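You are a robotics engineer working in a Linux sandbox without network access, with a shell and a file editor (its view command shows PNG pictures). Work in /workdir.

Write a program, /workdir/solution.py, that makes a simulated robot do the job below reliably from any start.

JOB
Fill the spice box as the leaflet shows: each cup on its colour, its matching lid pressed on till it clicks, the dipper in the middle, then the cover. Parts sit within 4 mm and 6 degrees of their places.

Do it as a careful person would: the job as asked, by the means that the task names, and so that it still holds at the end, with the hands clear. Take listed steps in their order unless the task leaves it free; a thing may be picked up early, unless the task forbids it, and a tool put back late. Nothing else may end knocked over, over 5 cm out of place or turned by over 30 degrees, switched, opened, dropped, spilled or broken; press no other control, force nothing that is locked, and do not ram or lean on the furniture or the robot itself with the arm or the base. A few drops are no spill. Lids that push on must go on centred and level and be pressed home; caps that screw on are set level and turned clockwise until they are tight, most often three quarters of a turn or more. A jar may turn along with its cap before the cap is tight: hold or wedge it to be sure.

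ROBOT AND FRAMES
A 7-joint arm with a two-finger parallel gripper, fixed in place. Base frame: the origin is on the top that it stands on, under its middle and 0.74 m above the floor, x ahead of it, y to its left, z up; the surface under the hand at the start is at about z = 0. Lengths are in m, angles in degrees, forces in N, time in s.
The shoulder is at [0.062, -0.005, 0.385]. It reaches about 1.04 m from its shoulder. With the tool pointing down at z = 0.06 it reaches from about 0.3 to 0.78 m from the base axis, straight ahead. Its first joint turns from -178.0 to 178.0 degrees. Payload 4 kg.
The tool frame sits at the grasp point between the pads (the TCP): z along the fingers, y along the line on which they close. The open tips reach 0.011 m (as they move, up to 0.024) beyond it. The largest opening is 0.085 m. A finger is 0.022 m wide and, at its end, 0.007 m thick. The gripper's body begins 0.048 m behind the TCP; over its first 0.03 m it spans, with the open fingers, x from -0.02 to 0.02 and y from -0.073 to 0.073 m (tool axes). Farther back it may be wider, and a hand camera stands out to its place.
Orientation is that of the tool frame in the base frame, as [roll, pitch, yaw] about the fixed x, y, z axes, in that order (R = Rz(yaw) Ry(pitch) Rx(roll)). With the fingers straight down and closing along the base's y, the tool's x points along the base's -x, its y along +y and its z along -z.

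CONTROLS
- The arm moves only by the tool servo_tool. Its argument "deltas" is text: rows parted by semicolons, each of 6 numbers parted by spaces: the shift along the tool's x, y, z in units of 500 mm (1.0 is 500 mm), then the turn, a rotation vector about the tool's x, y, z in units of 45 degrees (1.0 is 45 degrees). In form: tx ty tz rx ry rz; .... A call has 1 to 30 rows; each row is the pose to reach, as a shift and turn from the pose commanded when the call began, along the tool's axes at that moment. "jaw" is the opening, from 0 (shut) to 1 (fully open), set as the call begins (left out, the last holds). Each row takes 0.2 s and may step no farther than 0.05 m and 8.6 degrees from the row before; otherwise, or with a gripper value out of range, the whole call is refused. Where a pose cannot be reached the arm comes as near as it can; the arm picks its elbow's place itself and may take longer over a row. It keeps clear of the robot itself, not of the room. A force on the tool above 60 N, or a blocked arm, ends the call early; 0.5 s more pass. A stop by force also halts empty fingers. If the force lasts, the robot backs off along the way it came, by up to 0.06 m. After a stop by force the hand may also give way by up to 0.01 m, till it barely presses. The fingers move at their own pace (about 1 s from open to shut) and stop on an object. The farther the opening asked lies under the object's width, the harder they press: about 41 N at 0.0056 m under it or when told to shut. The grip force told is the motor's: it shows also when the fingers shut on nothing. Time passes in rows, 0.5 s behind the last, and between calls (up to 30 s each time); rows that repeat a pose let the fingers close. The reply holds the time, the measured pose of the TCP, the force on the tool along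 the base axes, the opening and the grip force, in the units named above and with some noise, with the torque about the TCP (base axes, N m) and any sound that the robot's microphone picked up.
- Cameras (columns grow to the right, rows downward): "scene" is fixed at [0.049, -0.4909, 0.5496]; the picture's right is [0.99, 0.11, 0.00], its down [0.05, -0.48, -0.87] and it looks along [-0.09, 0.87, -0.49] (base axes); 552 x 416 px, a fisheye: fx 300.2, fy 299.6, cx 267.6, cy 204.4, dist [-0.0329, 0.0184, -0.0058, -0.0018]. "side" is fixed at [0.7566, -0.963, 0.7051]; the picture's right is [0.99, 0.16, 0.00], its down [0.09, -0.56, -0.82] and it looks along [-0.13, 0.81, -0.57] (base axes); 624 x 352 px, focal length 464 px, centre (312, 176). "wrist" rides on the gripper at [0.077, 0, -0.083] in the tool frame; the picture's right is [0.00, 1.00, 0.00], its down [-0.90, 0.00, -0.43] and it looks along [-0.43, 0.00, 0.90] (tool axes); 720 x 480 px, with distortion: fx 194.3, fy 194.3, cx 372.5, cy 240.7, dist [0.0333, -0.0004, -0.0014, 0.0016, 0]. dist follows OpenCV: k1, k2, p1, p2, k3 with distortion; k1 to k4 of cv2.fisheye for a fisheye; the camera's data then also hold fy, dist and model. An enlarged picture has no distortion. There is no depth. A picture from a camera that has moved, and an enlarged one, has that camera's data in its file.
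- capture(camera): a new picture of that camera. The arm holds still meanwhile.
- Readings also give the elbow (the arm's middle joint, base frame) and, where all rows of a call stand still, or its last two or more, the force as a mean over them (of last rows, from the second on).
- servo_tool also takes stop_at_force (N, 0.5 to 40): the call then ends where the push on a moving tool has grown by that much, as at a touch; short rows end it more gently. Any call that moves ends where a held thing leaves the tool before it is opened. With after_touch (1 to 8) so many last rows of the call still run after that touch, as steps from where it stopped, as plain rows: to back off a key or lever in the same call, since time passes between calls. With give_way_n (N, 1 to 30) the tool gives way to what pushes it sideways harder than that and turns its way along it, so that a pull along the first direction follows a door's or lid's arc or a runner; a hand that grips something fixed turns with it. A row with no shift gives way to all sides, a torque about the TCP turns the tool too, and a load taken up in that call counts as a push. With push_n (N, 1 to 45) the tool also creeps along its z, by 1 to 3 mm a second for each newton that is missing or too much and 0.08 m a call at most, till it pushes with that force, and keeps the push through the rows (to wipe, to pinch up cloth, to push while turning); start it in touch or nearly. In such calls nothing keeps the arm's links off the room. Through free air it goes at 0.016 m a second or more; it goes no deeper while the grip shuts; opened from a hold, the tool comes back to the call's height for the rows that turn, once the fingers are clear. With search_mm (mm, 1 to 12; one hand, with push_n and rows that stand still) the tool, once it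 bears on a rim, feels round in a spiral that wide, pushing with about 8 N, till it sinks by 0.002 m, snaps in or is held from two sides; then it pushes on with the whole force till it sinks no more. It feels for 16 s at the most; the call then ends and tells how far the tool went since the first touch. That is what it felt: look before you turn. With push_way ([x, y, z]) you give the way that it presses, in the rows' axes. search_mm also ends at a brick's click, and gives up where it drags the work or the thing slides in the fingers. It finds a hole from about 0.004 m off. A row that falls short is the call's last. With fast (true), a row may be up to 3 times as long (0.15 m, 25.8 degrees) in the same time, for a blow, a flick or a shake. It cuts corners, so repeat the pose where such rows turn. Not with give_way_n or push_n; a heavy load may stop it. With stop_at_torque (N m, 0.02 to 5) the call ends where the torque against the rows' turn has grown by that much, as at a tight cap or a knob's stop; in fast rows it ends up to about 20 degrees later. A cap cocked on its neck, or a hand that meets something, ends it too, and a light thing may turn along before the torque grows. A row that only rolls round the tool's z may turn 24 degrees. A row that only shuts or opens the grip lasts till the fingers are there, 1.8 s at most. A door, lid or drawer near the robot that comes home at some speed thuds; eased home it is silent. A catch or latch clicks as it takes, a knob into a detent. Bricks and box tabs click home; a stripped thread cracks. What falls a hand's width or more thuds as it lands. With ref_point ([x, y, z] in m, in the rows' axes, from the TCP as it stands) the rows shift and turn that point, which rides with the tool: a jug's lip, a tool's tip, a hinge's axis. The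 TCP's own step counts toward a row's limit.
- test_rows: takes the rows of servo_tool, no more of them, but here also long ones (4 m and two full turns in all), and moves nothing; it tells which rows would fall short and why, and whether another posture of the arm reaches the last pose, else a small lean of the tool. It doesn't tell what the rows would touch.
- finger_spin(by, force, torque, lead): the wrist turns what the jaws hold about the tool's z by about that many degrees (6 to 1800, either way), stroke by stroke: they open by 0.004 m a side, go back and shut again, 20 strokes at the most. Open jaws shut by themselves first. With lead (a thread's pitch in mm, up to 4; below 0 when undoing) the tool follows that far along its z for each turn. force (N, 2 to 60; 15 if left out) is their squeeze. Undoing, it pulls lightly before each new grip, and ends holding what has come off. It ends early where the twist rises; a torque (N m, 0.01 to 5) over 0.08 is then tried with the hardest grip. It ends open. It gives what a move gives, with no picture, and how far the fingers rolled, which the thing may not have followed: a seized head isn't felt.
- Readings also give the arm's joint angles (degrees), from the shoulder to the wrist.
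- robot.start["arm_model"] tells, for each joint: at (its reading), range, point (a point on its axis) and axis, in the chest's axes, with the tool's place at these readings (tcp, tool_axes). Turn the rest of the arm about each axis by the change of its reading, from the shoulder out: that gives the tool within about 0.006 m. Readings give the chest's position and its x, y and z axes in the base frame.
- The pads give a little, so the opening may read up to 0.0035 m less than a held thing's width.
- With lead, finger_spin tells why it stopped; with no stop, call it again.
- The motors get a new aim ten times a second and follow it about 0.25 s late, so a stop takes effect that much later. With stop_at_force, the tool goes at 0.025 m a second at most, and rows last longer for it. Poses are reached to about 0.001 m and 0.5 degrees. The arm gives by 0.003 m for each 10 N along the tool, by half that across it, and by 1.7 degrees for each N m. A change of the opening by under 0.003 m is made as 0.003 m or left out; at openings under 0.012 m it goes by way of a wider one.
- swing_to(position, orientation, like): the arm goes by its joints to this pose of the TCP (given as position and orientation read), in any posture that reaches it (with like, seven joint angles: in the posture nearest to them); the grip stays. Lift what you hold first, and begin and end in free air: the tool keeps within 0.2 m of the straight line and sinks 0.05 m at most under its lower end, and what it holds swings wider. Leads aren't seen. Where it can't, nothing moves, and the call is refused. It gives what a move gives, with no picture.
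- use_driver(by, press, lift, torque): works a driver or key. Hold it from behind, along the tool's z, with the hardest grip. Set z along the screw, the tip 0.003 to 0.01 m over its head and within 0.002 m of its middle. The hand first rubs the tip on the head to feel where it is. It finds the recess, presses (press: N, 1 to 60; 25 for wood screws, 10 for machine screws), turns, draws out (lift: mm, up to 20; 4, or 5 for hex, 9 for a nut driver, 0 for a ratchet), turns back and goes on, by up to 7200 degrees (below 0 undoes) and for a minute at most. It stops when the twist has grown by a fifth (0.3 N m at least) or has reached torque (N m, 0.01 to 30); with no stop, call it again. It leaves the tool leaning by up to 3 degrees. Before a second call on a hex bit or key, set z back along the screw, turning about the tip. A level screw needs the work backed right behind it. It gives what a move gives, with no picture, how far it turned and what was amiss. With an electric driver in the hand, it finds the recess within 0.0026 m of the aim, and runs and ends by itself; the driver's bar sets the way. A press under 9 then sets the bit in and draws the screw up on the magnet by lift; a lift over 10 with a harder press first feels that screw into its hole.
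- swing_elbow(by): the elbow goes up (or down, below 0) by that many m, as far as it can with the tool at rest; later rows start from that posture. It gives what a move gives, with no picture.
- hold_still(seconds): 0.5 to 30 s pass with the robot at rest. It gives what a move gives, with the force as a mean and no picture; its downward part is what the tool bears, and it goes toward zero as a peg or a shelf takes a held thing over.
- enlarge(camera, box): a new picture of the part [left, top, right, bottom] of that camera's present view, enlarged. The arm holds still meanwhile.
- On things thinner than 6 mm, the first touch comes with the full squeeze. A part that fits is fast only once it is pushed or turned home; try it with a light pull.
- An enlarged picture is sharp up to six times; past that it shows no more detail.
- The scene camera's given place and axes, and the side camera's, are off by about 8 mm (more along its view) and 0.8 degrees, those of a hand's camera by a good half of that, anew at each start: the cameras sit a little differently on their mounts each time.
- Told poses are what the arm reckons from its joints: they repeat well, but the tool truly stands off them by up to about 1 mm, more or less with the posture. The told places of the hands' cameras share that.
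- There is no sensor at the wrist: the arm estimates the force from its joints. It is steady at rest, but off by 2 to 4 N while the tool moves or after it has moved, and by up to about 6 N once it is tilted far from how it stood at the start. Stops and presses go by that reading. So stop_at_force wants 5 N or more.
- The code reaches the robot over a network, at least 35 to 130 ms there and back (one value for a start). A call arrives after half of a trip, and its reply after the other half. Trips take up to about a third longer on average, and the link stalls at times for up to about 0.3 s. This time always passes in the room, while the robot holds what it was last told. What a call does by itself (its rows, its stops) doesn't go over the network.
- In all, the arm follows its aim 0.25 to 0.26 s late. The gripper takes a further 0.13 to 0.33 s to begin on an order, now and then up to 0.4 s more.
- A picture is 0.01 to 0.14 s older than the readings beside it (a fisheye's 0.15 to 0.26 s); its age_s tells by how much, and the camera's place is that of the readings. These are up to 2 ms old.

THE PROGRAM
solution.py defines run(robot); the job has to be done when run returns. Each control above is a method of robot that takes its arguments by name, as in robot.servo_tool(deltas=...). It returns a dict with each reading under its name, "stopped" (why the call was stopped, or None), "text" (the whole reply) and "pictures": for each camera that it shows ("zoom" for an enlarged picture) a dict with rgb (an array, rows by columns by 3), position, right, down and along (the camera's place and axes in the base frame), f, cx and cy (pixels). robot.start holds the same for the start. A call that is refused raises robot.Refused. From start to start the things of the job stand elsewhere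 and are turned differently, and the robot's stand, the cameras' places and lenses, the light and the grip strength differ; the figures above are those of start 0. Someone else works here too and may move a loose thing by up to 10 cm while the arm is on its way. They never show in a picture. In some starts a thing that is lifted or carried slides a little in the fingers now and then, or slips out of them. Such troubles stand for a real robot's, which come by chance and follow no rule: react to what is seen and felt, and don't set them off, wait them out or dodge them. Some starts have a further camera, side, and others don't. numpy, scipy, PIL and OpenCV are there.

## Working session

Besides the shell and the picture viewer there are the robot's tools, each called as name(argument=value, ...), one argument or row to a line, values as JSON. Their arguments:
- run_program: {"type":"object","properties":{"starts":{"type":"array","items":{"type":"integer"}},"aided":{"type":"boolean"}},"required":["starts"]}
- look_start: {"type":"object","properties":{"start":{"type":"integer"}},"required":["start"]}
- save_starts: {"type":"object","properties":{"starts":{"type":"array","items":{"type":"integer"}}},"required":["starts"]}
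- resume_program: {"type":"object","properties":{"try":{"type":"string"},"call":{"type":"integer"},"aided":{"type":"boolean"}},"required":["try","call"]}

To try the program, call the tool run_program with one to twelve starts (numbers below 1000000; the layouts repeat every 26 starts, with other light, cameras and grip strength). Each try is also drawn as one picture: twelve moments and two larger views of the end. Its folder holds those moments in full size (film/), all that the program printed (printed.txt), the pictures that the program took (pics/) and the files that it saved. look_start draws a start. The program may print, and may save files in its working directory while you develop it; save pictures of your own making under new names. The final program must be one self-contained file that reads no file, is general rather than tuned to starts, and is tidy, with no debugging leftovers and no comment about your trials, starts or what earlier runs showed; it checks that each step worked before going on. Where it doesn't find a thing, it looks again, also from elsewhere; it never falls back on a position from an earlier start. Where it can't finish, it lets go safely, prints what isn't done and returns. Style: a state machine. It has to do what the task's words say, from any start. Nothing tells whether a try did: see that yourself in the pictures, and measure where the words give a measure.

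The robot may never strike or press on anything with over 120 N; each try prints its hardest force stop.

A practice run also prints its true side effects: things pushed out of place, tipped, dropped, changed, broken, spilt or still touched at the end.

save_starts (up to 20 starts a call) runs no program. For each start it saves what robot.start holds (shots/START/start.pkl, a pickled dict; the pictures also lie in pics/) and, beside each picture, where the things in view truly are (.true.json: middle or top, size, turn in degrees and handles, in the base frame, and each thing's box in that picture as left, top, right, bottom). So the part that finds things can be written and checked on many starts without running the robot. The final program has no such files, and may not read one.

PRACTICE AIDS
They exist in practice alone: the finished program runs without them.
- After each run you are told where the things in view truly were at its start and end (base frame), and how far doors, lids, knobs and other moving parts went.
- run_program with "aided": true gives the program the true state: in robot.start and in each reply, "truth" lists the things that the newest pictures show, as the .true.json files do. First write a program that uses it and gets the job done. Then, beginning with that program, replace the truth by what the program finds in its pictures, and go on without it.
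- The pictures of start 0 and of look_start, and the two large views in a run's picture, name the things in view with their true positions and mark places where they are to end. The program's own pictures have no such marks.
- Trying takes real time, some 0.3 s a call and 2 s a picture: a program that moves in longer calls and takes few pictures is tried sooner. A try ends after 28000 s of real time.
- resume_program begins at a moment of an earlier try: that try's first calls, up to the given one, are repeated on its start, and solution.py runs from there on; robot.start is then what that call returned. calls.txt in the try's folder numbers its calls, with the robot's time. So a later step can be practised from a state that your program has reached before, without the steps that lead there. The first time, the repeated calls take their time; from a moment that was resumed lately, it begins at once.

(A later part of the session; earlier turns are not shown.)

run_program(
  starts=[26,29,31,32,33,34,38,39,44,45,47,51],
  aided=true,
)

```text
start 26: the program ran to its end; ended at 959 s after 398 calls; force stops 0; side effects: none; picture: runs/024_start26/film.png
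truly, at the start (base frame, m): spice box middle [0.532, -0.201, 0.024], turned -132.0 degrees; chilli cup middle [0.293, 0.233, 0.033], turned -61.0 degrees; turmeric cup middle [0.459, -0.032, 0.033], turned 135.0 degrees; pepper cup middle [0.533, 0.014, 0.033], turned -135.0 degrees; cardamom cup middle [0.425, 0.25, 0.021], turned -37.0 degrees; salt cup middle [0.462, 0.095, 0.033], turned 135.0 degrees; brass dipper middle [0.219, 0.209, 0.03], turned -31.0 degrees; spice box cover middle [0.844, -0.371, 0.062], turned 133.0 degrees; red knobbed lid middle [0.332, -0.035, 0.025], turned 135.0 degrees; yellow knobbed lid middle [0.33, 0.114, 0.025], turned -127.0 degrees; black knobbed lid middle [0.215, 0.03, 0.025], turned -71.0 degrees; green knobbed lid middle [0.373, 0.055, 0.025], turned -135.0 degrees; white knobbed lid middle [0.37, -0.107, 0.025], turned -151.0 degrees
truly, at the end (base frame, m): spice box middle [0.532, -0.201, 0.024], turned -132.0 degrees; chilli cup middle [0.578, -0.241, 0.045], turned -126.0 degrees; turmeric cup middle [0.507, -0.259, 0.045], turned 103.0 degrees; pepper cup middle [0.469, -0.195, 0.045], turned -147.0 degrees; cardamom cup middle [0.519, -0.141, 0.045], turned -92.0 degrees; salt cup middle [0.586, -0.17, 0.045], turned 130.0 degrees; brass dipper middle [0.532, -0.201, 0.054], turned -132.0 degrees; spice box cover middle [0.532, -0.2, 0.074], turned 134.0 degrees; red knobbed lid middle [0.578, -0.241, 0.072], turned 96.0 degrees; yellow knobbed lid middle [0.507, -0.259, 0.072], turned 177.0 degrees; black knobbed lid middle [0.469, -0.195, 0.072], turned -111.0 degrees; green knobbed lid middle [0.519, -0.141, 0.072], turned -162.0 degrees; white knobbed lid middle [0.586, -0.17, 0.072], turned -152.0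 degrees; pale work board middle [0.547, -0.12, 0.006], turned -45.0 degrees; spice box leaflet middle [0.692, 0.112, 0.133], turned -48.0 degrees
truly, parts that move: door lever turns from 0 (shut) to 40 (open) degrees: -0 at the start, -0 to -0 on the way, -0 at the end
The spice box is filled and covered.
real 3721s calls 398 pics 115 elbow 0.38 mem 437

start 29: the program ran to its end; ended at 976 s after 389 calls; force stops 0; side effects: none; picture: runs/024_start29/film.png
truly, at the start (base frame, m): spice box middle [0.367, -0.047, 0.024], turned -141.0 degrees; chilli cup middle [0.71, 0.225, 0.033], turned 107.0 degrees; turmeric cup middle [0.503, 0.088, 0.033], turned 144.0 degrees; pepper cup middle [0.576, 0.013, 0.033], turned 135.0 degrees; cardamom cup middle [0.766, 0.075, 0.021], turned 118.0 degrees; salt cup middle [0.616, 0.118, 0.033], turned -114.0 degrees; brass dipper middle [0.675, 0.304, 0.042], turned -105.0 degrees; spice box cover middle [0.186, -0.255, 0.062], turned -59.0 degrees; red knobbed lid middle [0.504, 0.242, 0.025], turned 46.0 degrees; yellow knobbed lid middle [0.784, 0.35, 0.013], turned -36.0 degrees; black knobbed lid middle [0.599, 0.274, 0.025], turned -121.0 degrees; green knobbed lid middle [0.571, 0.178, 0.025], turned 46.0 degrees; white knobbed lid middle [0.444, 0.179, 0.025], turned 46.0 degrees
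truly, at the end (base frame, m): spice box middle [0.367, -0.046, 0.024], turned -141.0 degrees; chilli cup middle [0.407, -0.094, 0.045], turned 72.0 degrees; turmeric cup middle [0.334, -0.097, 0.045], turned 124.0 degrees; pepper cup middle [0.307, -0.031, 0.045], turned 111.0 degrees; cardamom cup middle [0.364, 0.014, 0.045], turned 52.0 degrees; salt cup middle [0.426, -0.025, 0.045], turned -120.0 degrees; brass dipper middle [0.368, -0.046, 0.054], turned -144.0 degrees; spice box cover middle [0.368, -0.046, 0.074], turned -1.0 degrees; red knobbed lid middle [0.407, -0.094, 0.072], turned -4.0 degrees; yellow knobbed lid middle [0.334, -0.097, 0.072], turned -118.0 degrees; black knobbed lid middle [0.307, -0.031, 0.072], turned -159.0 degrees; green knobbed lid middle [0.364, 0.014, 0.072], turned 36.0 degrees; white knobbed lid middle [0.426, -0.025, 0.072], turned 11.0 degrees; pale work board middle [0.425, 0.025, 0.006], turned -134.0 degrees; spice box leaflet middle [0.651, -0.174, 0.133], turned -135.0 degrees
truly, parts that move: light switch rocker turns from -7 (shut) to 7 (open) degrees: 7 at the start, 7 to 7 on the way, 7 at the end
The spice box is filled and covered.
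real 3678s calls 389 pics 112 elbow 0.44 mem 366

start 31: the program ran to its end; ended at 1923 s after 611 calls; force stops 0; side effects: none; picture: runs/024_start31/film.png
truly, at the start (base frame, m): spice box middle [0.414, -0.014, 0.024], turned -135.0 degrees; chilli cup middle [0.733, 0.215, 0.033], turned 100.0 degrees; turmeric cup middle [0.367, 0.169, 0.027], turned -45.0 degrees; pepper cup middle [0.599, 0.042, 0.033], turned 45.0 degrees; cardamom cup middle [0.82, 0.152, 0.021], turned -138.0 degrees; salt cup middle [0.66, 0.103, 0.033], turned 45.0 degrees; brass dipper middle [0.684, 0.286, 0.042], turned 28.0 degrees; spice box cover middle [0.171, -0.272, 0.062], turned 56.0 degrees; red knobbed lid middle [0.53, 0.233, 0.025], turned 45.0 degrees; yellow knobbed lid middle [0.7, 0.393, 0.021], turned 126.0 degrees; black knobbed lid middle [0.627, 0.334, 0.025], turned -78.0 degrees; green knobbed lid middle [0.613, 0.194, 0.025], turned -99.0 degrees; white knobbed lid middle [0.469, 0.172, 0.025], turned 45.0 degrees; pale work board middle [0.445, 0.018, 0.006], turned -135.0 degrees; spice box leaflet middle [0.62, -0.176, 0.133], turned -137.0 degrees
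truly, at the end (base frame, m): spice box middle [0.414, -0.014, 0.024], turned -135.0 degrees; chilli cup middle [0.458, -0.058, 0.045], turned 69.0 degrees; turmeric cup middle [0.385, -0.07, 0.045], turned -82.0 degrees; pepper cup middle [0.352, -0.005, 0.045], turned -8.0 degrees; cardamom cup middle [0.404, 0.048, 0.045], turned -161.0 degrees; salt cup middle [0.469, 0.014, 0.045], turned 60.0 degrees; brass dipper middle [0.684, 0.286, 0.042], turned 28.0 degrees; spice box cover middle [0.171, -0.272, 0.062], turned 56.0 degrees; red knobbed lid middle [0.416, -0.023, 0.046], turned 65.0 degrees; yellow knobbed lid middle [0.385, -0.07, 0.072], turned 139.0 degrees; black knobbed lid middle [0.43, 0.013, 0.051], turned -141.0 degrees; green knobbed lid middle [0.404, 0.048, 0.072], turned -114.0 degrees; white knobbed lid middle [0.469, 0.014, 0.072], turned 16.0 degrees; pale work board middle [0.446, 0.018, 0.006], turned -135.0 degrees; spice box leaflet middle [0.62, -0.176, 0.133], turned -137.0 degrees
truly, parts that move: light switch rocker turns from -7 (shut) to 7 (open) degrees: 7 at the start, 7 to 7 on the way, 7 at the end; door lever turns from 0 (shut) to 40 (open) degrees: -0 at the start, -0 to -0 on the way, -0 at the end
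Not done: red lid, black lid, dipper, cover.
real 6948s calls 611 pics 227 elbow 0.45 mem 435

start 32: the program ran to its end; ended at 2321 s after 788 calls; force stops 0; side effects: none; picture: runs/024_start32/film.png
truly, at the start (base frame, m): spice box middle [0.389, 0.0, 0.024], turned -44.0 degrees; chilli cup middle [0.741, 0.164, 0.033], turned 167.0 degrees; turmeric cup middle [0.535, 0.108, 0.033], turned 45.0 degrees; pepper cup middle [0.569, 0.047, 0.033], turned -148.0 degrees; cardamom cup middle [0.853, 0.267, 0.021], turned -22.0 degrees; salt cup middle [0.67, 0.099, 0.033], turned 60.0 degrees; brass dipper middle [0.8, 0.333, 0.014], turned 131.0 degrees; spice box cover middle [0.234, -0.193, 0.062], turned 45.0 degrees; red knobbed lid middle [0.531, 0.234, 0.025], turned 45.0 degrees; yellow knobbed lid middle [0.682, 0.243, 0.025], turned -18.0 degrees; black knobbed lid middle [0.593, 0.382, 0.021], turned 126.0 degrees; green knobbed lid middle [0.596, 0.169, 0.025], turned 45.0 degrees; white knobbed lid middle [0.432, 0.22, 0.021], turned 32.0 degrees; spice box leaflet middle [0.627, -0.189, 0.133], turned -134.0 degrees; pale work board middle [0.446, 0.019, 0.006], turned -135.0 degrees; orange t-shirt middle [0.338, -0.482, 0.036], its own corners (two of the hem, then the upper outer ends) [[0.398, -0.535, 0.005], [0.341, -0.489, 0.005], [0.373, -0.377, 0.005], [0.323, -0.575, 0.005]], the middle of its top edge [0.295, -0.406, 0.009], 20% lying open
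truly, at the end (base frame, m): spice box middle [0.389, 0.0, 0.024], turned -44.0 degrees; chilli cup middle [0.431, 0.044, 0.045], turned -113.0 degrees; turmeric cup middle [0.445, -0.026, 0.045], turned 47.0 degrees; pepper cup middle [0.38, -0.061, 0.045], turned -3.0 degrees; cardamom cup middle [0.329, -0.011, 0.045], turned -17.0 degrees; salt cup middle [0.36, 0.056, 0.045], turned 61.0 degrees; brass dipper middle [0.389, -0.001, 0.054], turned -42.0 degrees; spice box cover middle [0.39, 0.0, 0.074], turned 99.0 degrees; red knobbed lid middle [0.431, 0.044, 0.072], turned 30.0 degrees; yellow knobbed lid middle [0.445, -0.026, 0.072], turned -47.0 degrees; black knobbed lid middle [0.38, -0.061, 0.072], turned 94.0 degrees; green knobbed lid middle [0.329, -0.011, 0.072], turned 29.0 degrees; white knobbed lid middle [0.36, 0.056, 0.072], turned -34.0 degrees; pale work board middle [0.446, 0.019, 0.006], turned -135.0 degrees; spice box leaflet middle [0.627, -0.189, 0.133], turned -134.0 degrees
truly, parts that move: light switch rocker turns from -7 (shut) to 7 (open) degrees: 7 at the start, 7 to 7 on the way, 7 at the end; door lever turns from 0 (shut) to 40 (open) degrees: -0 at the start, -0 to -0 on the way, -0 at the end
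The spice box is filled and covered.
real 8935s calls 788 pics 229 elbow 0.37 mem 400

start 33: the program ran to its end; ended at 807 s after 339 calls; force stops 0; side effects: none; picture: runs/024_start33/film.png
truly, at the start (base frame, m): spice box middle [0.387, -0.037, 0.024], turned -134.0 degrees; chilli cup middle [0.76, 0.107, 0.027], turned 112.0 degrees; turmeric cup middle [0.491, 0.097, 0.033], turned -145.0 degrees; pepper cup middle [0.567, -0.004, 0.033], turned -131.0 degrees; cardamom cup middle [0.821, 0.183, 0.028], turned -175.0 degrees; salt cup middle [0.632, 0.082, 0.033], turned 46.0 degrees; brass dipper middle [0.666, 0.307, 0.042], turned -23.0 degrees; spice box cover middle [0.208, -0.219, 0.062], turned 46.0 degrees; red knobbed lid middle [0.501, 0.211, 0.025], turned 46.0 degrees; yellow knobbed lid middle [0.627, 0.209, 0.025], turned 46.0 degrees; black knobbed lid middle [0.534, 0.303, 0.025], turned 135.0 degrees; green knobbed lid middle [0.566, 0.146, 0.025], turned 46.0 degrees; white knobbed lid middle [0.44, 0.149, 0.025], turned 46.0 degrees; spice box leaflet middle [0.596, -0.206, 0.133], turned -135.0 degrees; pale work board middle [0.418, -0.005, 0.006], turned -134.0 degrees; light switch rocker middle [0.887, -0.081, 0.553], turned to 7.0 degrees (shut -7.0, open 7.0)
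truly, at the end (base frame, m): spice box middle [0.387, -0.037, 0.024], turned -134.0 degrees; chilli cup middle [0.431, -0.08, 0.045], turned -35.0 degrees; turmeric cup middle [0.36, -0.091, 0.045], turned 178.0 degrees; pepper cup middle [0.325, -0.029, 0.045], turned -168.0 degrees; cardamom cup middle [0.377, 0.024, 0.045], turned 127.0 degrees; salt cup middle [0.442, -0.009, 0.045], turned 31.0 degrees; brass dipper middle [0.388, -0.037, 0.054], turned -134.0 degrees; spice box cover middle [0.388, -0.037, 0.074], turned 110.0 degrees; red knobbed lid middle [0.431, -0.08, 0.072], turned 1.0 degrees; yellow knobbed lid middle [0.36, -0.091, 0.072], turned 13.0 degrees; black knobbed lid middle [0.325, -0.029, 0.072], turned 88.0 degrees; green knobbed lid middle [0.377, 0.024, 0.072], turned 31.0 degrees; white knobbed lid middle [0.442, -0.009, 0.072], turned 31.0 degrees; pale work board middle [0.418, -0.005, 0.006], turned -134.0 degrees; spice box leaflet middle [0.597, -0.207, 0.133], turned -135.0 degrees
truly, parts that move: light switch rocker turns from -7 (shut) to 7 (open) degrees: 7 at the start, 7 to 7 on the way, 7 at the end; door lever turns from 0 (shut) to 40 (open) degrees: -0 at the start, -0 to -0 on the way, -0 at the end
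The spice box is filled and covered.
real 3266s calls 339 pics 95 elbow 0.42 mem 371

start 34: the program ran to its end; ended at 1317 s after 491 calls; force stops 0; side effects: none; picture: runs/024_start34/film.png
truly, at the start (base frame, m): spice box middle [0.306, -0.008, 0.024], turned -138.0 degrees; chilli cup middle [0.647, 0.129, 0.033], turned 76.0 degrees; turmeric cup middle [0.475, 0.052, 0.033], turned 45.0 degrees; pepper cup middle [0.541, -0.012, 0.033], turned 45.0 degrees; cardamom cup middle [0.78, 0.123, 0.021], turned 126.0 degrees; salt cup middle [0.602, 0.05, 0.033], turned 45.0 degrees; brass dipper middle [0.623, 0.222, 0.042], turned 168.0 degrees; spice box cover middle [0.154, -0.322, 0.062], turned 47.0 degrees; red knobbed lid middle [0.471, 0.179, 0.025], turned 45.0 degrees; yellow knobbed lid middle [0.611, 0.34, 0.025], turned 116.0 degrees; black knobbed lid middle [0.424, 0.251, 0.013], turned -83.0 degrees; green knobbed lid middle [0.536, 0.114, 0.025], turned 45.0 degrees; white knobbed lid middle [0.41, 0.117, 0.025], turned 45.0 degrees; spice box leaflet middle [0.577, -0.223, 0.133], turned -137.0 degrees; pale work board middle [0.387, -0.037, 0.006], turned -135.0 degrees; light switch rocker middle [0.852, -0.117, 0.553], turned to 7.0 degrees (shut -7.0, open 7.0)
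truly, at the end (base frame, m): spice box middle [0.306, -0.008, 0.024], turned -138.0 degrees; chilli cup middle [0.346, -0.055, 0.045], turned 57.0 degrees; turmeric cup middle [0.275, -0.061, 0.045], turned 20.0 degrees; pepper cup middle [0.245, 0.005, 0.045], turned 7.0 degrees; cardamom cup middle [0.3, 0.053, 0.045], turned -178.0 degrees; salt cup middle [0.363, 0.016, 0.045], turned -77.0 degrees; brass dipper middle [0.306, -0.009, 0.054], turned -142.0 degrees; spice box cover middle [0.305, -0.007, 0.074], turned 119.0 degrees; red knobbed lid middle [0.346, -0.055, 0.072], turned 12.0 degrees; yellow knobbed lid middle [0.275, -0.061, 0.072], turned -14.0 degrees; black knobbed lid middle [0.245, 0.005, 0.072], turned -64.0 degrees; green knobbed lid middle [0.3, 0.053, 0.072], turned 33.0 degrees; white knobbed lid middle [0.363, 0.016, 0.072], turned 29.0 degrees; pale work board middle [0.387, -0.037, 0.006], turned -135.0 degrees; spice box leaflet middle [0.577, -0.223, 0.133], turned -137.0 degrees
truly, parts that move: light switch rocker turns from -7 (shut) to 7 (open) degrees: 7 at the start, 7 to 7 on the way, 7 at the end; door lever turns from 0 (shut) to 40 (open) degrees: -0 at the start, -0 to -0 on the way, -0 at the end
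The spice box is filled and covered.
real 5136s calls 491 pics 143 elbow 0.44 mem 388

start 38: the program ran to its end; ended at 794 s after 329 calls; force stops 0; side effects: none; picture: runs/024_start38/film.png
truly, at the start (base frame, m): spice box middle [0.404, -0.023, 0.024], turned -135.0 degrees; chilli cup middle [0.854, 0.158, 0.021], turned -160.0 degrees; turmeric cup middle [0.525, 0.097, 0.033], turned 45.0 degrees; pepper cup middle [0.615, 0.067, 0.033], turned 176.0 degrees; cardamom cup middle [0.797, 0.239, 0.033], turned -10.0 degrees; salt cup middle [0.681, 0.119, 0.033], turned 73.0 degrees; brass dipper middle [0.712, 0.313, 0.042], turned 59.0 degrees; spice box cover middle [0.224, -0.203, 0.062], turned 45.0 degrees; red knobbed lid middle [0.523, 0.263, 0.025], turned 38.0 degrees; yellow knobbed lid middle [0.637, 0.235, 0.025], turned 111.0 degrees; black knobbed lid middle [0.598, 0.341, 0.025], turned -36.0 degrees; green knobbed lid middle [0.586, 0.159, 0.025], turned 45.0 degrees; white knobbed lid middle [0.46, 0.162, 0.025], turned 45.0 degrees; spice box leaflet middle [0.681, -0.116, 0.133], turned -136.0 degrees; pale work board middle [0.436, 0.009, 0.006], turned -135.0 degrees
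truly, at the end (base frame, m): spice box middle [0.405, -0.022, 0.024], turned -135.0 degrees; chilli cup middle [0.449, -0.067, 0.045], turned -173.0 degrees; turmeric cup middle [0.378, -0.077, 0.045], turned 16.0 degrees; pepper cup middle [0.344, -0.013, 0.045], turned 162.0 degrees; cardamom cup middle [0.395, 0.037, 0.045], turned 6.0 degrees; salt cup middle [0.459, 0.006, 0.045], turned 57.0 degrees; brass dipper middle [0.404, -0.022, 0.054], turned -136.0 degrees; spice box cover middle [0.404, -0.022, 0.074], turned 92.0 degrees; red knobbed lid middle [0.449, -0.067, 0.072], turned -6.0 degrees; yellow knobbed lid middle [0.378, -0.077, 0.072], turned 82.0 degrees; black knobbed lid middle [0.344, -0.013, 0.072], turned -66.0 degrees; green knobbed lid middle [0.395, 0.037, 0.072], turned 45.0 degrees; white knobbed lid middle [0.459, 0.006, 0.072], turned 29.0 degrees; pale work board middle [0.436, 0.009, 0.006], turned -135.0 degrees; spice box leaflet middle [0.681, -0.116, 0.133], turned -136.0 degrees
truly, parts that move: light switch rocker turns from -7 (shut) to 7 (open) degrees: 7 at the start, 7 to 7 on the way, 7 at the end; door lever turns from 0 (shut) to 40 (open) degrees: -0 at the start, -0 to -0 on the way, -0 at the end
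The spice box is filled and covered.
real 3244s calls 329 pics 91 elbow 0.43 mem 373

start 39: the program ran to its end; ended at 1363 s after 452 calls; force stops 0; side effects: none; picture: runs/024_start39/film.png
truly, at the start (base frame, m): spice box middle [0.378, -0.049, 0.024], turned -135.0 degrees; chilli cup middle [0.713, 0.049, 0.021], turned 120.0 degrees; turmeric cup middle [0.499, 0.071, 0.033], turned 45.0 degrees; pepper cup middle [0.564, 0.006, 0.033], turned 45.0 degrees; cardamom cup middle [0.817, 0.235, 0.021], turned -14.0 degrees; salt cup middle [0.625, 0.068, 0.033], turned 45.0 degrees; brass dipper middle [0.755, 0.285, 0.03], turned 63.0 degrees; spice box cover middle [0.198, -0.229, 0.062], turned 45.0 degrees; red knobbed lid middle [0.495, 0.198, 0.025], turned 45.0 degrees; yellow knobbed lid middle [0.668, 0.214, 0.025], turned -94.0 degrees; black knobbed lid middle [0.522, 0.315, 0.02], turned -22.0 degrees; green knobbed lid middle [0.56, 0.133, 0.025], turned 45.0 degrees; white knobbed lid middle [0.453, 0.131, 0.025], turned -41.0 degrees; spice box leaflet middle [0.602, -0.208, 0.133], turned -135.0 degrees; pale work board middle [0.41, -0.017, 0.006], turned -135.0 degrees
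truly, at the end (base frame, m): spice box middle [0.379, -0.049, 0.024], turned -135.0 degrees; chilli cup middle [0.423, -0.093, 0.045], turned -87.0 degrees; turmeric cup middle [0.351, -0.103, 0.045], turned 14.0 degrees; pepper cup middle [0.317, -0.039, 0.045], turned 21.0 degrees; cardamom cup middle [0.37, 0.012, 0.045], turned -55.0 degrees; salt cup middle [0.434, -0.02, 0.045], turned 16.0 degrees; brass dipper middle [0.378, -0.049, 0.054], turned -136.0 degrees; spice box cover middle [0.379, -0.049, 0.074], turned 114.0 degrees; red knobbed lid middle [0.423, -0.093, 0.072], turned 15.0 degrees; yellow knobbed lid middle [0.351, -0.103, 0.072], turned -133.0 degrees; black knobbed lid middle [0.317, -0.039, 0.072], turned -77.0 degrees; green knobbed lid middle [0.37, 0.012, 0.072], turned 41.0 degrees; white knobbed lid middle [0.434, -0.02, 0.072], turned -57.0 degrees; pale work board middle [0.41, -0.017, 0.006], turned -135.0 degrees; spice box leaflet middle [0.603, -0.208, 0.133], turned -135.0 degrees
truly, parts that move: light switch rocker turns from -7 (shut) to 7 (open) degrees: 7 at the start, 7 to 7 on the way, 7 at the end; door lever turns from 0 (shut) to 40 (open) degrees: -0 at the start, -0 to -0 on the way, -0 at the end
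The spice box is filled and covered.
real 5162s calls 452 pics 139 elbow 0.47 mem 396

start 44: the program ran to its end; ended at 1133 s after 443 calls; force stops 0; side effects: none; picture: runs/024_start44/film.png
truly, at the start (base frame, m): spice box middle [0.386, 0.015, 0.024], turned -40.0 degrees; chilli cup middle [0.777, 0.126, 0.027], turned 97.0 degrees; turmeric cup middle [0.532, 0.108, 0.033], turned 46.0 degrees; pepper cup middle [0.598, 0.044, 0.033], turned 46.0 degrees; cardamom cup middle [0.839, 0.265, 0.027], turned -60.0 degrees; salt cup middle [0.658, 0.106, 0.033], turned 46.0 degrees; brass dipper middle [0.771, 0.379, 0.015], turned 57.0 degrees; spice box cover middle [0.234, -0.196, 0.062], turned 46.0 degrees; red knobbed lid middle [0.556, 0.264, 0.025], turned -169.0 degrees; yellow knobbed lid middle [0.711, 0.239, 0.025], turned 102.0 degrees; black knobbed lid middle [0.636, 0.369, 0.025], turned -156.0 degrees; green knobbed lid middle [0.593, 0.17, 0.025], turned 46.0 degrees; white knobbed lid middle [0.466, 0.172, 0.025], turned 46.0 degrees
truly, at the end (base frame, m): spice box middle [0.386, 0.015, 0.024], turned -40.0 degrees; chilli cup middle [0.427, 0.062, 0.045], turned 44.0 degrees; turmeric cup middle [0.444, -0.009, 0.045], turned 65.0 degrees; pepper cup middle [0.382, -0.047, 0.045], turned 35.0 degrees; cardamom cup middle [0.326, 0.001, 0.045], turned -2.0 degrees; salt cup middle [0.355, 0.067, 0.045], turned 50.0 degrees; brass dipper middle [0.386, 0.015, 0.054], turned -39.0 degrees; spice box cover middle [0.386, 0.015, 0.074], turned 98.0 degrees; red knobbed lid middle [0.427, 0.062, 0.072], turned -179.0 degrees; yellow knobbed lid middle [0.444, -0.009, 0.072], turned 95.0 degrees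; black knobbed lid middle [0.382, -0.047, 0.072], turned 159.0 degrees; green knobbed lid middle [0.326, 0.001, 0.072], turned 94.0 degrees; white knobbed lid middle [0.355, 0.067, 0.072], turned 35.0 degrees; pale work board middle [0.444, 0.019, 0.006], turned -134.0 degrees; spice box leaflet middle [0.61, -0.202, 0.133], turned -132.0 degrees
truly, parts that move: light switch rocker turns from -7 (shut) to 7 (open) degrees: 7 at the start, 7 to 7 on the way, 7 at the end
The spice box is filled and covered.
real 4214s calls 443 pics 122 elbow 0.42 mem 394

start 45: the program ran to its end; ended at 1093 s after 457 calls; force stops 0; side effects: none; picture: runs/024_start45/film.png
truly, at the start (base frame, m): spice box middle [0.302, 0.283, 0.024], turned -90.0 degrees; chilli cup middle [0.347, 0.64, 0.033], turned -168.0 degrees; turmeric cup middle [0.302, 0.453, 0.033], turned 90.0 degrees; pepper cup middle [0.394, 0.453, 0.033], turned 90.0 degrees; cardamom cup middle [0.436, 0.744, 0.033], turned -70.0 degrees; salt cup middle [0.394, 0.54, 0.033], turned 90.0 degrees; brass dipper middle [0.284, 0.632, 0.042], turned 31.0 degrees; spice box cover middle [0.302, 0.028, 0.062], turned 90.0 degrees; red knobbed lid middle [0.21, 0.54, 0.025], turned 90.0 degrees; yellow knobbed lid middle [0.288, 0.792, 0.013], turned -10.0 degrees; black knobbed lid middle [0.148, 0.642, 0.021], turned -66.0 degrees; green knobbed lid middle [0.302, 0.54, 0.025], turned 90.0 degrees; white knobbed lid middle [0.148, 0.34, 0.021], turned 169.0 degrees; spice box leaflet middle [0.579, 0.367, 0.133], turned -89.0 degrees; pale work board middle [0.302, 0.328, 0.006], turned -90.0 degrees
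truly, at the end (base frame, m): spice box middle [0.304, 0.286, 0.024], turned -90.0 degrees; chilli cup middle [0.366, 0.286, 0.045], turned -98.0 degrees; turmeric cup middle [0.324, 0.228, 0.045], turned 59.0 degrees; pepper cup middle [0.254, 0.25, 0.045], turned 89.0 degrees; cardamom cup middle [0.254, 0.324, 0.045], turned -119.0 degrees; salt cup middle [0.323, 0.345, 0.045], turned -125.0 degrees; brass dipper middle [0.284, 0.633, 0.042], turned 31.0 degrees; spice box cover middle [0.302, 0.029, 0.062], turned 90.0 degrees; red knobbed lid middle [0.366, 0.286, 0.072], turned 60.0 degrees; yellow knobbed lid middle [0.324, 0.228, 0.072], turned -11.0 degrees; black knobbed lid middle [0.148, 0.642, 0.021], turned -65.0 degrees; green knobbed lid middle [0.302, 0.541, 0.025], turned 90.0 degrees; white knobbed lid middle [0.214, 0.465, 0.025], turned 0.0 degrees; pale work board middle [0.302, 0.329, 0.006], turned -90.0 degrees; spice box leaflet middle [0.579, 0.367, 0.133], turned -89.0 degrees
truly, parts that move: light switch rocker turns from -7 (shut) to 7 (open) degrees: 7 at the start, 7 to 7 on the way, 7 at the end
Not done: white lid, green lid, black lid, dipper, cover.
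real 4821s calls 457 pics 125 elbow 0.43 mem 368

start 47: the program ran to its end; ended at 1197 s after 373 calls; force stops 0; side effects: none; picture: runs/024_start47/film.png
truly, at the start (base frame, m): spice box middle [0.311, 0.021, 0.024], turned 55.0 degrees; chilli cup middle [0.711, 0.166, 0.033], turned -99.0 degrees; turmeric cup middle [0.505, 0.083, 0.033], turned -124.0 degrees; pepper cup middle [0.564, 0.006, 0.033], turned 45.0 degrees; cardamom cup middle [0.808, 0.187, 0.033], turned -87.0 degrees; salt cup middle [0.625, 0.068, 0.033], turned 45.0 degrees; brass dipper middle [0.767, 0.314, 0.014], turned -42.0 degrees; spice box cover middle [0.198, -0.229, 0.062], turned 45.0 degrees; red knobbed lid middle [0.528, 0.243, 0.025], turned -3.0 degrees; yellow knobbed lid middle [0.701, 0.35, 0.013], turned -55.0 degrees; black knobbed lid middle [0.388, 0.217, 0.013], turned 130.0 degrees; green knobbed lid middle [0.56, 0.133, 0.025], turned 45.0 degrees; white knobbed lid middle [0.433, 0.136, 0.025], turned 45.0 degrees
truly, at the end (base frame, m): spice box middle [0.311, 0.021, 0.024], turned 55.0 degrees; chilli cup middle [0.26, 0.057, 0.045], turned -167.0 degrees; turmeric cup middle [0.331, 0.08, 0.045], turned -115.0 degrees; pepper cup middle [0.372, 0.022, 0.045], turned 40.0 degrees; cardamom cup middle [0.331, -0.036, 0.045], turned 17.0 degrees; salt cup middle [0.262, -0.015, 0.045], turned 0.0 degrees; brass dipper middle [0.312, 0.021, 0.054], turned 57.0 degrees; spice box cover middle [0.312, 0.021, 0.074], turned 102.0 degrees; red knobbed lid middle [0.26, 0.057, 0.072], turned -24.0 degrees; yellow knobbed lid middle [0.331, 0.08, 0.072], turned 15.0 degrees; black knobbed lid middle [0.372, 0.022, 0.072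], turned 100.0 degrees; green knobbed lid middle [0.331, -0.036, 0.072], turned 30.0 degrees; white knobbed lid middle [0.262, -0.015, 0.072], turned 17.0 degrees; pale work board middle [0.41, -0.017, 0.006], turned -135.0 degrees; spice box leaflet middle [0.605, -0.211, 0.133], turned -133.0 degrees
The spice box is filled and covered.
real 4680s calls 373 pics 110 elbow 0.42 mem 372

start 51: the program ran to its end; ended at 1190 s after 483 calls; force stops 0; side effects: none; picture: runs/024_start51/film.png
truly, at the start (base frame, m): spice box middle [0.33, -0.055, 0.024], turned -40.0 degrees; chilli cup middle [0.737, 0.241, 0.021], turned -38.0 degrees; turmeric cup middle [0.471, 0.046, 0.033], turned 43.0 degrees; pepper cup middle [0.525, -0.02, 0.033], turned 43.0 degrees; cardamom cup middle [0.782, 0.11, 0.021], turned 171.0 degrees; salt cup middle [0.588, 0.04, 0.033], turned 43.0 degrees; brass dipper middle [0.685, 0.324, 0.015], turned 53.0 degrees; spice box cover middle [0.152, -0.245, 0.062], turned 43.0 degrees; red knobbed lid middle [0.45, 0.202, 0.025], turned -92.0 degrees; yellow knobbed lid middle [0.612, 0.149, 0.025], turned 83.0 degrees; black knobbed lid middle [0.557, 0.283, 0.025], turned 141.0 degrees; green knobbed lid middle [0.525, 0.107, 0.025], turned 43.0 degrees; white knobbed lid middle [0.398, 0.114, 0.025], turned 43.0 degrees; pale work board middle [0.371, -0.039, 0.006], turned -137.0 degrees
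truly, at the end (base frame, m): spice box middle [0.33, -0.055, 0.024], turned -40.0 degrees; chilli cup middle [0.37, -0.008, 0.045], turned -114.0 degrees; turmeric cup middle [0.388, -0.078, 0.045], turned 1.0 degrees; pepper cup middle [0.325, -0.117, 0.045], turned 35.0 degrees; cardamom cup middle [0.27, -0.072, 0.045], turned 68.0 degrees; salt cup middle [0.298, -0.002, 0.045], turned 37.0 degrees; brass dipper middle [0.33, -0.055, 0.054], turned -38.0 degrees; spice box cover middle [0.33, -0.054, 0.074], turned 106.0 degrees; red knobbed lid middle [0.37, -0.008, 0.072], turned -86.0 degrees; yellow knobbed lid middle [0.388, -0.078, 0.072], turned 56.0 degrees; black knobbed lid middle [0.325, -0.117, 0.072], turned 85.0 degrees; green knobbed lid middle [0.27, -0.072, 0.072], turned 107.0 degrees; white knobbed lid middle [0.298, -0.002, 0.072], turned 33.0 degrees; pale work board middle [0.371, -0.039, 0.006], turned -137.0 degrees; spice box leaflet middle [0.597, -0.207, 0.133], turned -134.0 degrees
truly, parts that move: light switch rocker turns from -7 (shut) to 7 (open) degrees: 7 at the start, 7 to 7 on the way, 7 at the end; door lever turns from 0 (shut) to 40 (open) degrees: -0 at the start, -0 to -0 on the way, -0 at the end
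The spice box is filled and covered.
real 4489s calls 483 pics 136 elbow 0.42 mem 383
```

```bash
cd /workdir; ls; ls src; wc -l src/*; python3 tl.py 024_start45 | head -100
```

```text
__pycache__
br.sh
build.sh
cal.pkl
cases.pkl
chk.py
core.py
data
dev.py
drops.txt
drops_off.txt
dset.py
e1.py
e2.py
ed.py
ends.pkl
ends2.pkl
geo0.py
lay.py
lay.txt
lay2.py
lib0.py
m1.py
m2.py
m3.py
m4.npy
mk_test.py
mont.py
o1.txt
o2.txt
pics
r1.pkl
r2.pkl
runs
shots
sk.py
slid.py
solution.py
solution_020.py
src
src_012
src_018
src_020
start0
stuck.pkl
t1.py
t10.py
t11.py
t12.py
t13.py
t14.py
t15.py
t16.py
t17.py
t18.py
t19.py
t2.py
t20.py
t21.py
t22.py
t23.py
t24.py
t25.py
t26.py
t27.py
t28.py
t29.py
t3.py
t30.py
t31.py
t32.py
t33.py
t34.py
t35.py
t36.py
t37.py
t38.py
t39.py
t4.py
t40.py
t41.py
t42.py
t43.out
t43.py
t44.py
t45.py
t46.py
t47.py
t48.py
t49.py
t5.py
t50.py
t51.py
t52.py
t53.py
t54.py
t55.py
t56.py
t6.py
t7.py
t8.py
t9.py
tl.py
tumbled.pkl
u1.py
updown.pkl
updown_poses.pkl
v
a_base.py
b_arm.py
c_eye.py
d_shape.py
e_room.py
f_find.py
g_plan.py
h_job.py
z_collect.py
z_dev.py
   130 src/a_base.py
   176 src/b_arm.py
   165 src/c_eye.py
   242 src/d_shape.py
   224 src/e_room.py
   417 src/f_find.py
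   151 src/g_plan.py
   429 src/h_job.py
    33 src/z_collect.py
   111 src/z_dev.py
  2078 total
024_start45 3 plain: cupt25/24 cupt90/90 cupt89/90
  yellow lid: jaws@171 lost@176 #178R(t0/0 z13) OK 
  white lid: DROP #229R(t114/113 z24) 
  white cup: nosit@239 lost@271 #273R(t89/90 z37) OK 
  white lid: nosit@326 nosit@338 nosit@350 nosit@362 nosit@374 nosit@386 nosit@398 nosit@410 nosit@422 nosit@434 nosit@446 GIVE_UP PUT_ASIDE
```

```bash
cd /workdir; cat br.sh; ./br.sh 024_start45 "white lid" | head -80
```

```text
#!/bin/sh
# brief log of one thing
awk -v T="[$2]" '/^#[0-9]+ /{on=index($0,T)>0} on' runs/$1/log.txt | grep -v 'J#\|CHOOSE\|examine\|  fit \|rummage\|RECOVER\|APPROACH\|ALIGN\|SET_DOWN\|RELEASE\|CARRY_OV\|PRINT\|INSPECT\|unplaced' | sed 's/ F \[.*\] op/ op/; s/stopped in row.*force.*//; s/  */ /g' | uniq | cut -c1-${3:-120}
 plan_grasp w16+18 lean 0 pick twist 16 lean [-17.2 4.6 0. ]
 white lid [151.2 338.5 10.1] t18.2 ERR [-0.9 -1.3 1.4] t18 y169.0 
 plan_grasp w16+18 lean 6 pick twist -33 lean [-15.7 -3.3 0. ]
 white lid [150.8 338.6 8.6] t17.7 ERR [-1.1 -1.2 -0. ] t18 y169.0 
 plan_grasp w16+18 lean 6 pick twist -33 lean [-15.3 -3. 0. ]
 white lid [150.8 338.6 8.6] t17.7 ERR [-1.1 -1.2 -0. ] t18 y169.0 
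#223 2320s t=565 GRIP [white lid]
 #224 [131.6 344.7 78.4] op 34.4 0.0 
 #225 [140.1 340.3 44.7] op 34.4 0.1 8.0
 #226 [140.1 340.3 44.6] op 16.1 29.2 
 plan_landing [319.3 344.9 59. ] t0 stopover False twist -19
DROP white lid 2 7
 !! Trouble('forced drop')
#229 2385s t=580 SEEK [white lid]
 confirm [144.5 363.8 28.9] t114 truth [([0.157, 0.366, 0.024], 113, 0)]
 white lid [144.5 363.8 28.9] t113.5 ERR [-0.7 -0.5 -0.3] t113 y-102.0 
 plan_grasp w55+18 lean 90 pick twist -55 lean [-14.1 23.8 0. ]
 white lid [144.7 364.1 31. ] t113.0 ERR [-0.4 -0.2 1.9] t113 y-102.0 
 plan_grasp w55+18 lean 90 pick twist -56 lean [-14.2 23.2 0. ]
 white lid [144.9 364. 29.4] t112.9 ERR [-0.2 -0.2 0.3] t113 y-102.0 
 plan_grasp w55+18 lean 90 pick twist -55 lean [-14.2 23.2 0. ]
 white lid [144.9 364. 29.4] t112.9 ERR [-0.2 -0.2 0.3] t113 y-102.0 
#301 3238s t=791 GRIP [white lid]
 #302 [165.7 380.1 72.2] op 73.2 0.0 
 #303 [154.2 369.1 41. ] op 73.2 0.1 8.0
 #304 [154.4 369.2 41.1] op 55.2 40.5 
 plan_landing [209.1 461.3 32.8] t48 stopover True twist -50
 find_held [185.7 441.1 108.3] t48.8 y30 share 0.63 slid [ 1. -0.2 -0.6] turn [ 0. -0.4 0. ]
 plan_landing [209.1 461.3 32.6] t48 stopover True twist -50
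 #309 [204.1 456.8 48. ] op 55.2 39.7 8.0 
 short 2.0 lateral [-0.2 0.2]
 #310 [204.1 456.8 47.9] op 66.3 0.0 
 #311 [169.5 424.7 100.2] op 66.3 0.1 
 plan_grasp w16+18 lean 24 pick twist -23 lean [-0. 24. 0.]
 white lid [200.1 459.5 11.9] t0.5 ERR [-0.8 -0.5 -0.1] t0 y7.0 
 plan_grasp w16+18 lean 0 pick twist 6 lean [ 0.5 -0.1 0. ]
 white lid [200. 459.4 12. ] t0.0 ERR [-1. -0.6 -0. ] t0 y7.0 
 plan_grasp w16+18 lean 0 pick twist 5 lean [0. 0. 0.]
 white lid [200. 459.4 12. ] t0.0 ERR [-1. -0.6 -0. ] t0 y7.0 
#317 3347s t=839 GRIP [white lid]
 #318 [200.2 459.1 83.8] op 34.1 0.0 
 #319 [200. 459.3 48.5] op 34.1 0.1 8.0
 #320 [200.1 459.4 48.6] op 16.1 31.2 
 plan_landing [321.1 344.4 59. ] t0 stopover False twist 7
 find_held [305.9 318.6 108.1] t0.3 y15 share 0.70 slid [-0. -0.4 -0.9] turn [ 0.1 -0.2 -0. ]
 plan_landing [321. 343.8 59. ] t0 stopover False twist 7
 #326 [321.7 343.6 95.3] op 16.1 30.6 8.0 
 short 0.4 lateral [ 0.3 -0.1]
#326 3391s t=858 PRESS [white lid]
 #327 [321.9 343.7 92.9] op 16.1 25.0 18.0 
 #328 [322.2 344. 92.6] op 16.1 25.1 30.0 
 #329 [322.1 344.2 92.5] op 16.1 25.2 40.0 
 #330 [322.2 344.1 92.4] op 16.1 24.9 40.0 
 !! Trouble('it does not click')
 find_held [320.6 343.4 109.8] t0.2 y15 share 0.73 slid [-0.8 -0.1 -2.6] turn [-0.2 -0.1 -0. ]
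 plan_landing [321. 343.8 59. ] t0 stopover False twist 7
 find_held [306. 317.2 107.1] t0.3 y15 share 0.72 slid [ 0. 0. -0.1] turn [0.1 0.1 0. ]
 plan_landing [320.6 343.7 59. ] t0 stopover False twist 7
 #338 [320.4 344.4 92.7] op 16.1 24.5 8.0 
 short 0.4 lateral [-0.7 0.2]
#338 3490s t=879 PRESS [white lid]
 #339 [321.6 344.8 92.6] op 16.1 25.0 18.0 
 #340 [322. 344.7 92.5] op 16.1 24.8 30.0 
 #341 [322.1 344.9 92.5] op 16.1 24.4 40.0 
 #342 [322.4 345. 92.4] op 16.1 24.6 40.0 
 !! Trouble('it does not click')
 find_held [321.3 343.4 106.3] t0.2 y15 share 0.73 slid [-0.1 0. 0.1] turn [ 0.2 -0.4 -0. ]
 plan_landing [320.6 343.7 59. ] t0 stopover False twist 7
 find_held [305.3 317.3 106.9] t0.3 y15 share 0.72 slid [ 0. 0. -0.1] turn [-0. 0.1 0. ]
 plan_landing [321.2 344.4 59. ] t0 stopover False twist 7
 #350 [321.6 344.8 92.7] op 16.1 24.5 8.0 
 short 0.4 lateral [-0.5 -0. ]
#350 3600s t=900 PRESS [white lid]
 #351 [321.8 344.9 92.6] op 16.1 25.3 18.0 
 #352 [322.1 345.1 92.5] op 16.1 25.1 30.0 
 #353 [322.1 345.3 92.5] op 16.1 25.0 40.0 
 #354 [322.1 345.1 92.5] op 16.1 25.6 40.0 
 !! Trouble('it does not click')
 find_held [320.3 343.5 107.3] t0.2 y15 share 0.73 slid [-0.1 -0.1 0. ] turn [-0.3 -0.2 -0. ]
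 plan_landing [321.2 344.4 59. ] t0 stopover False twist 7
```

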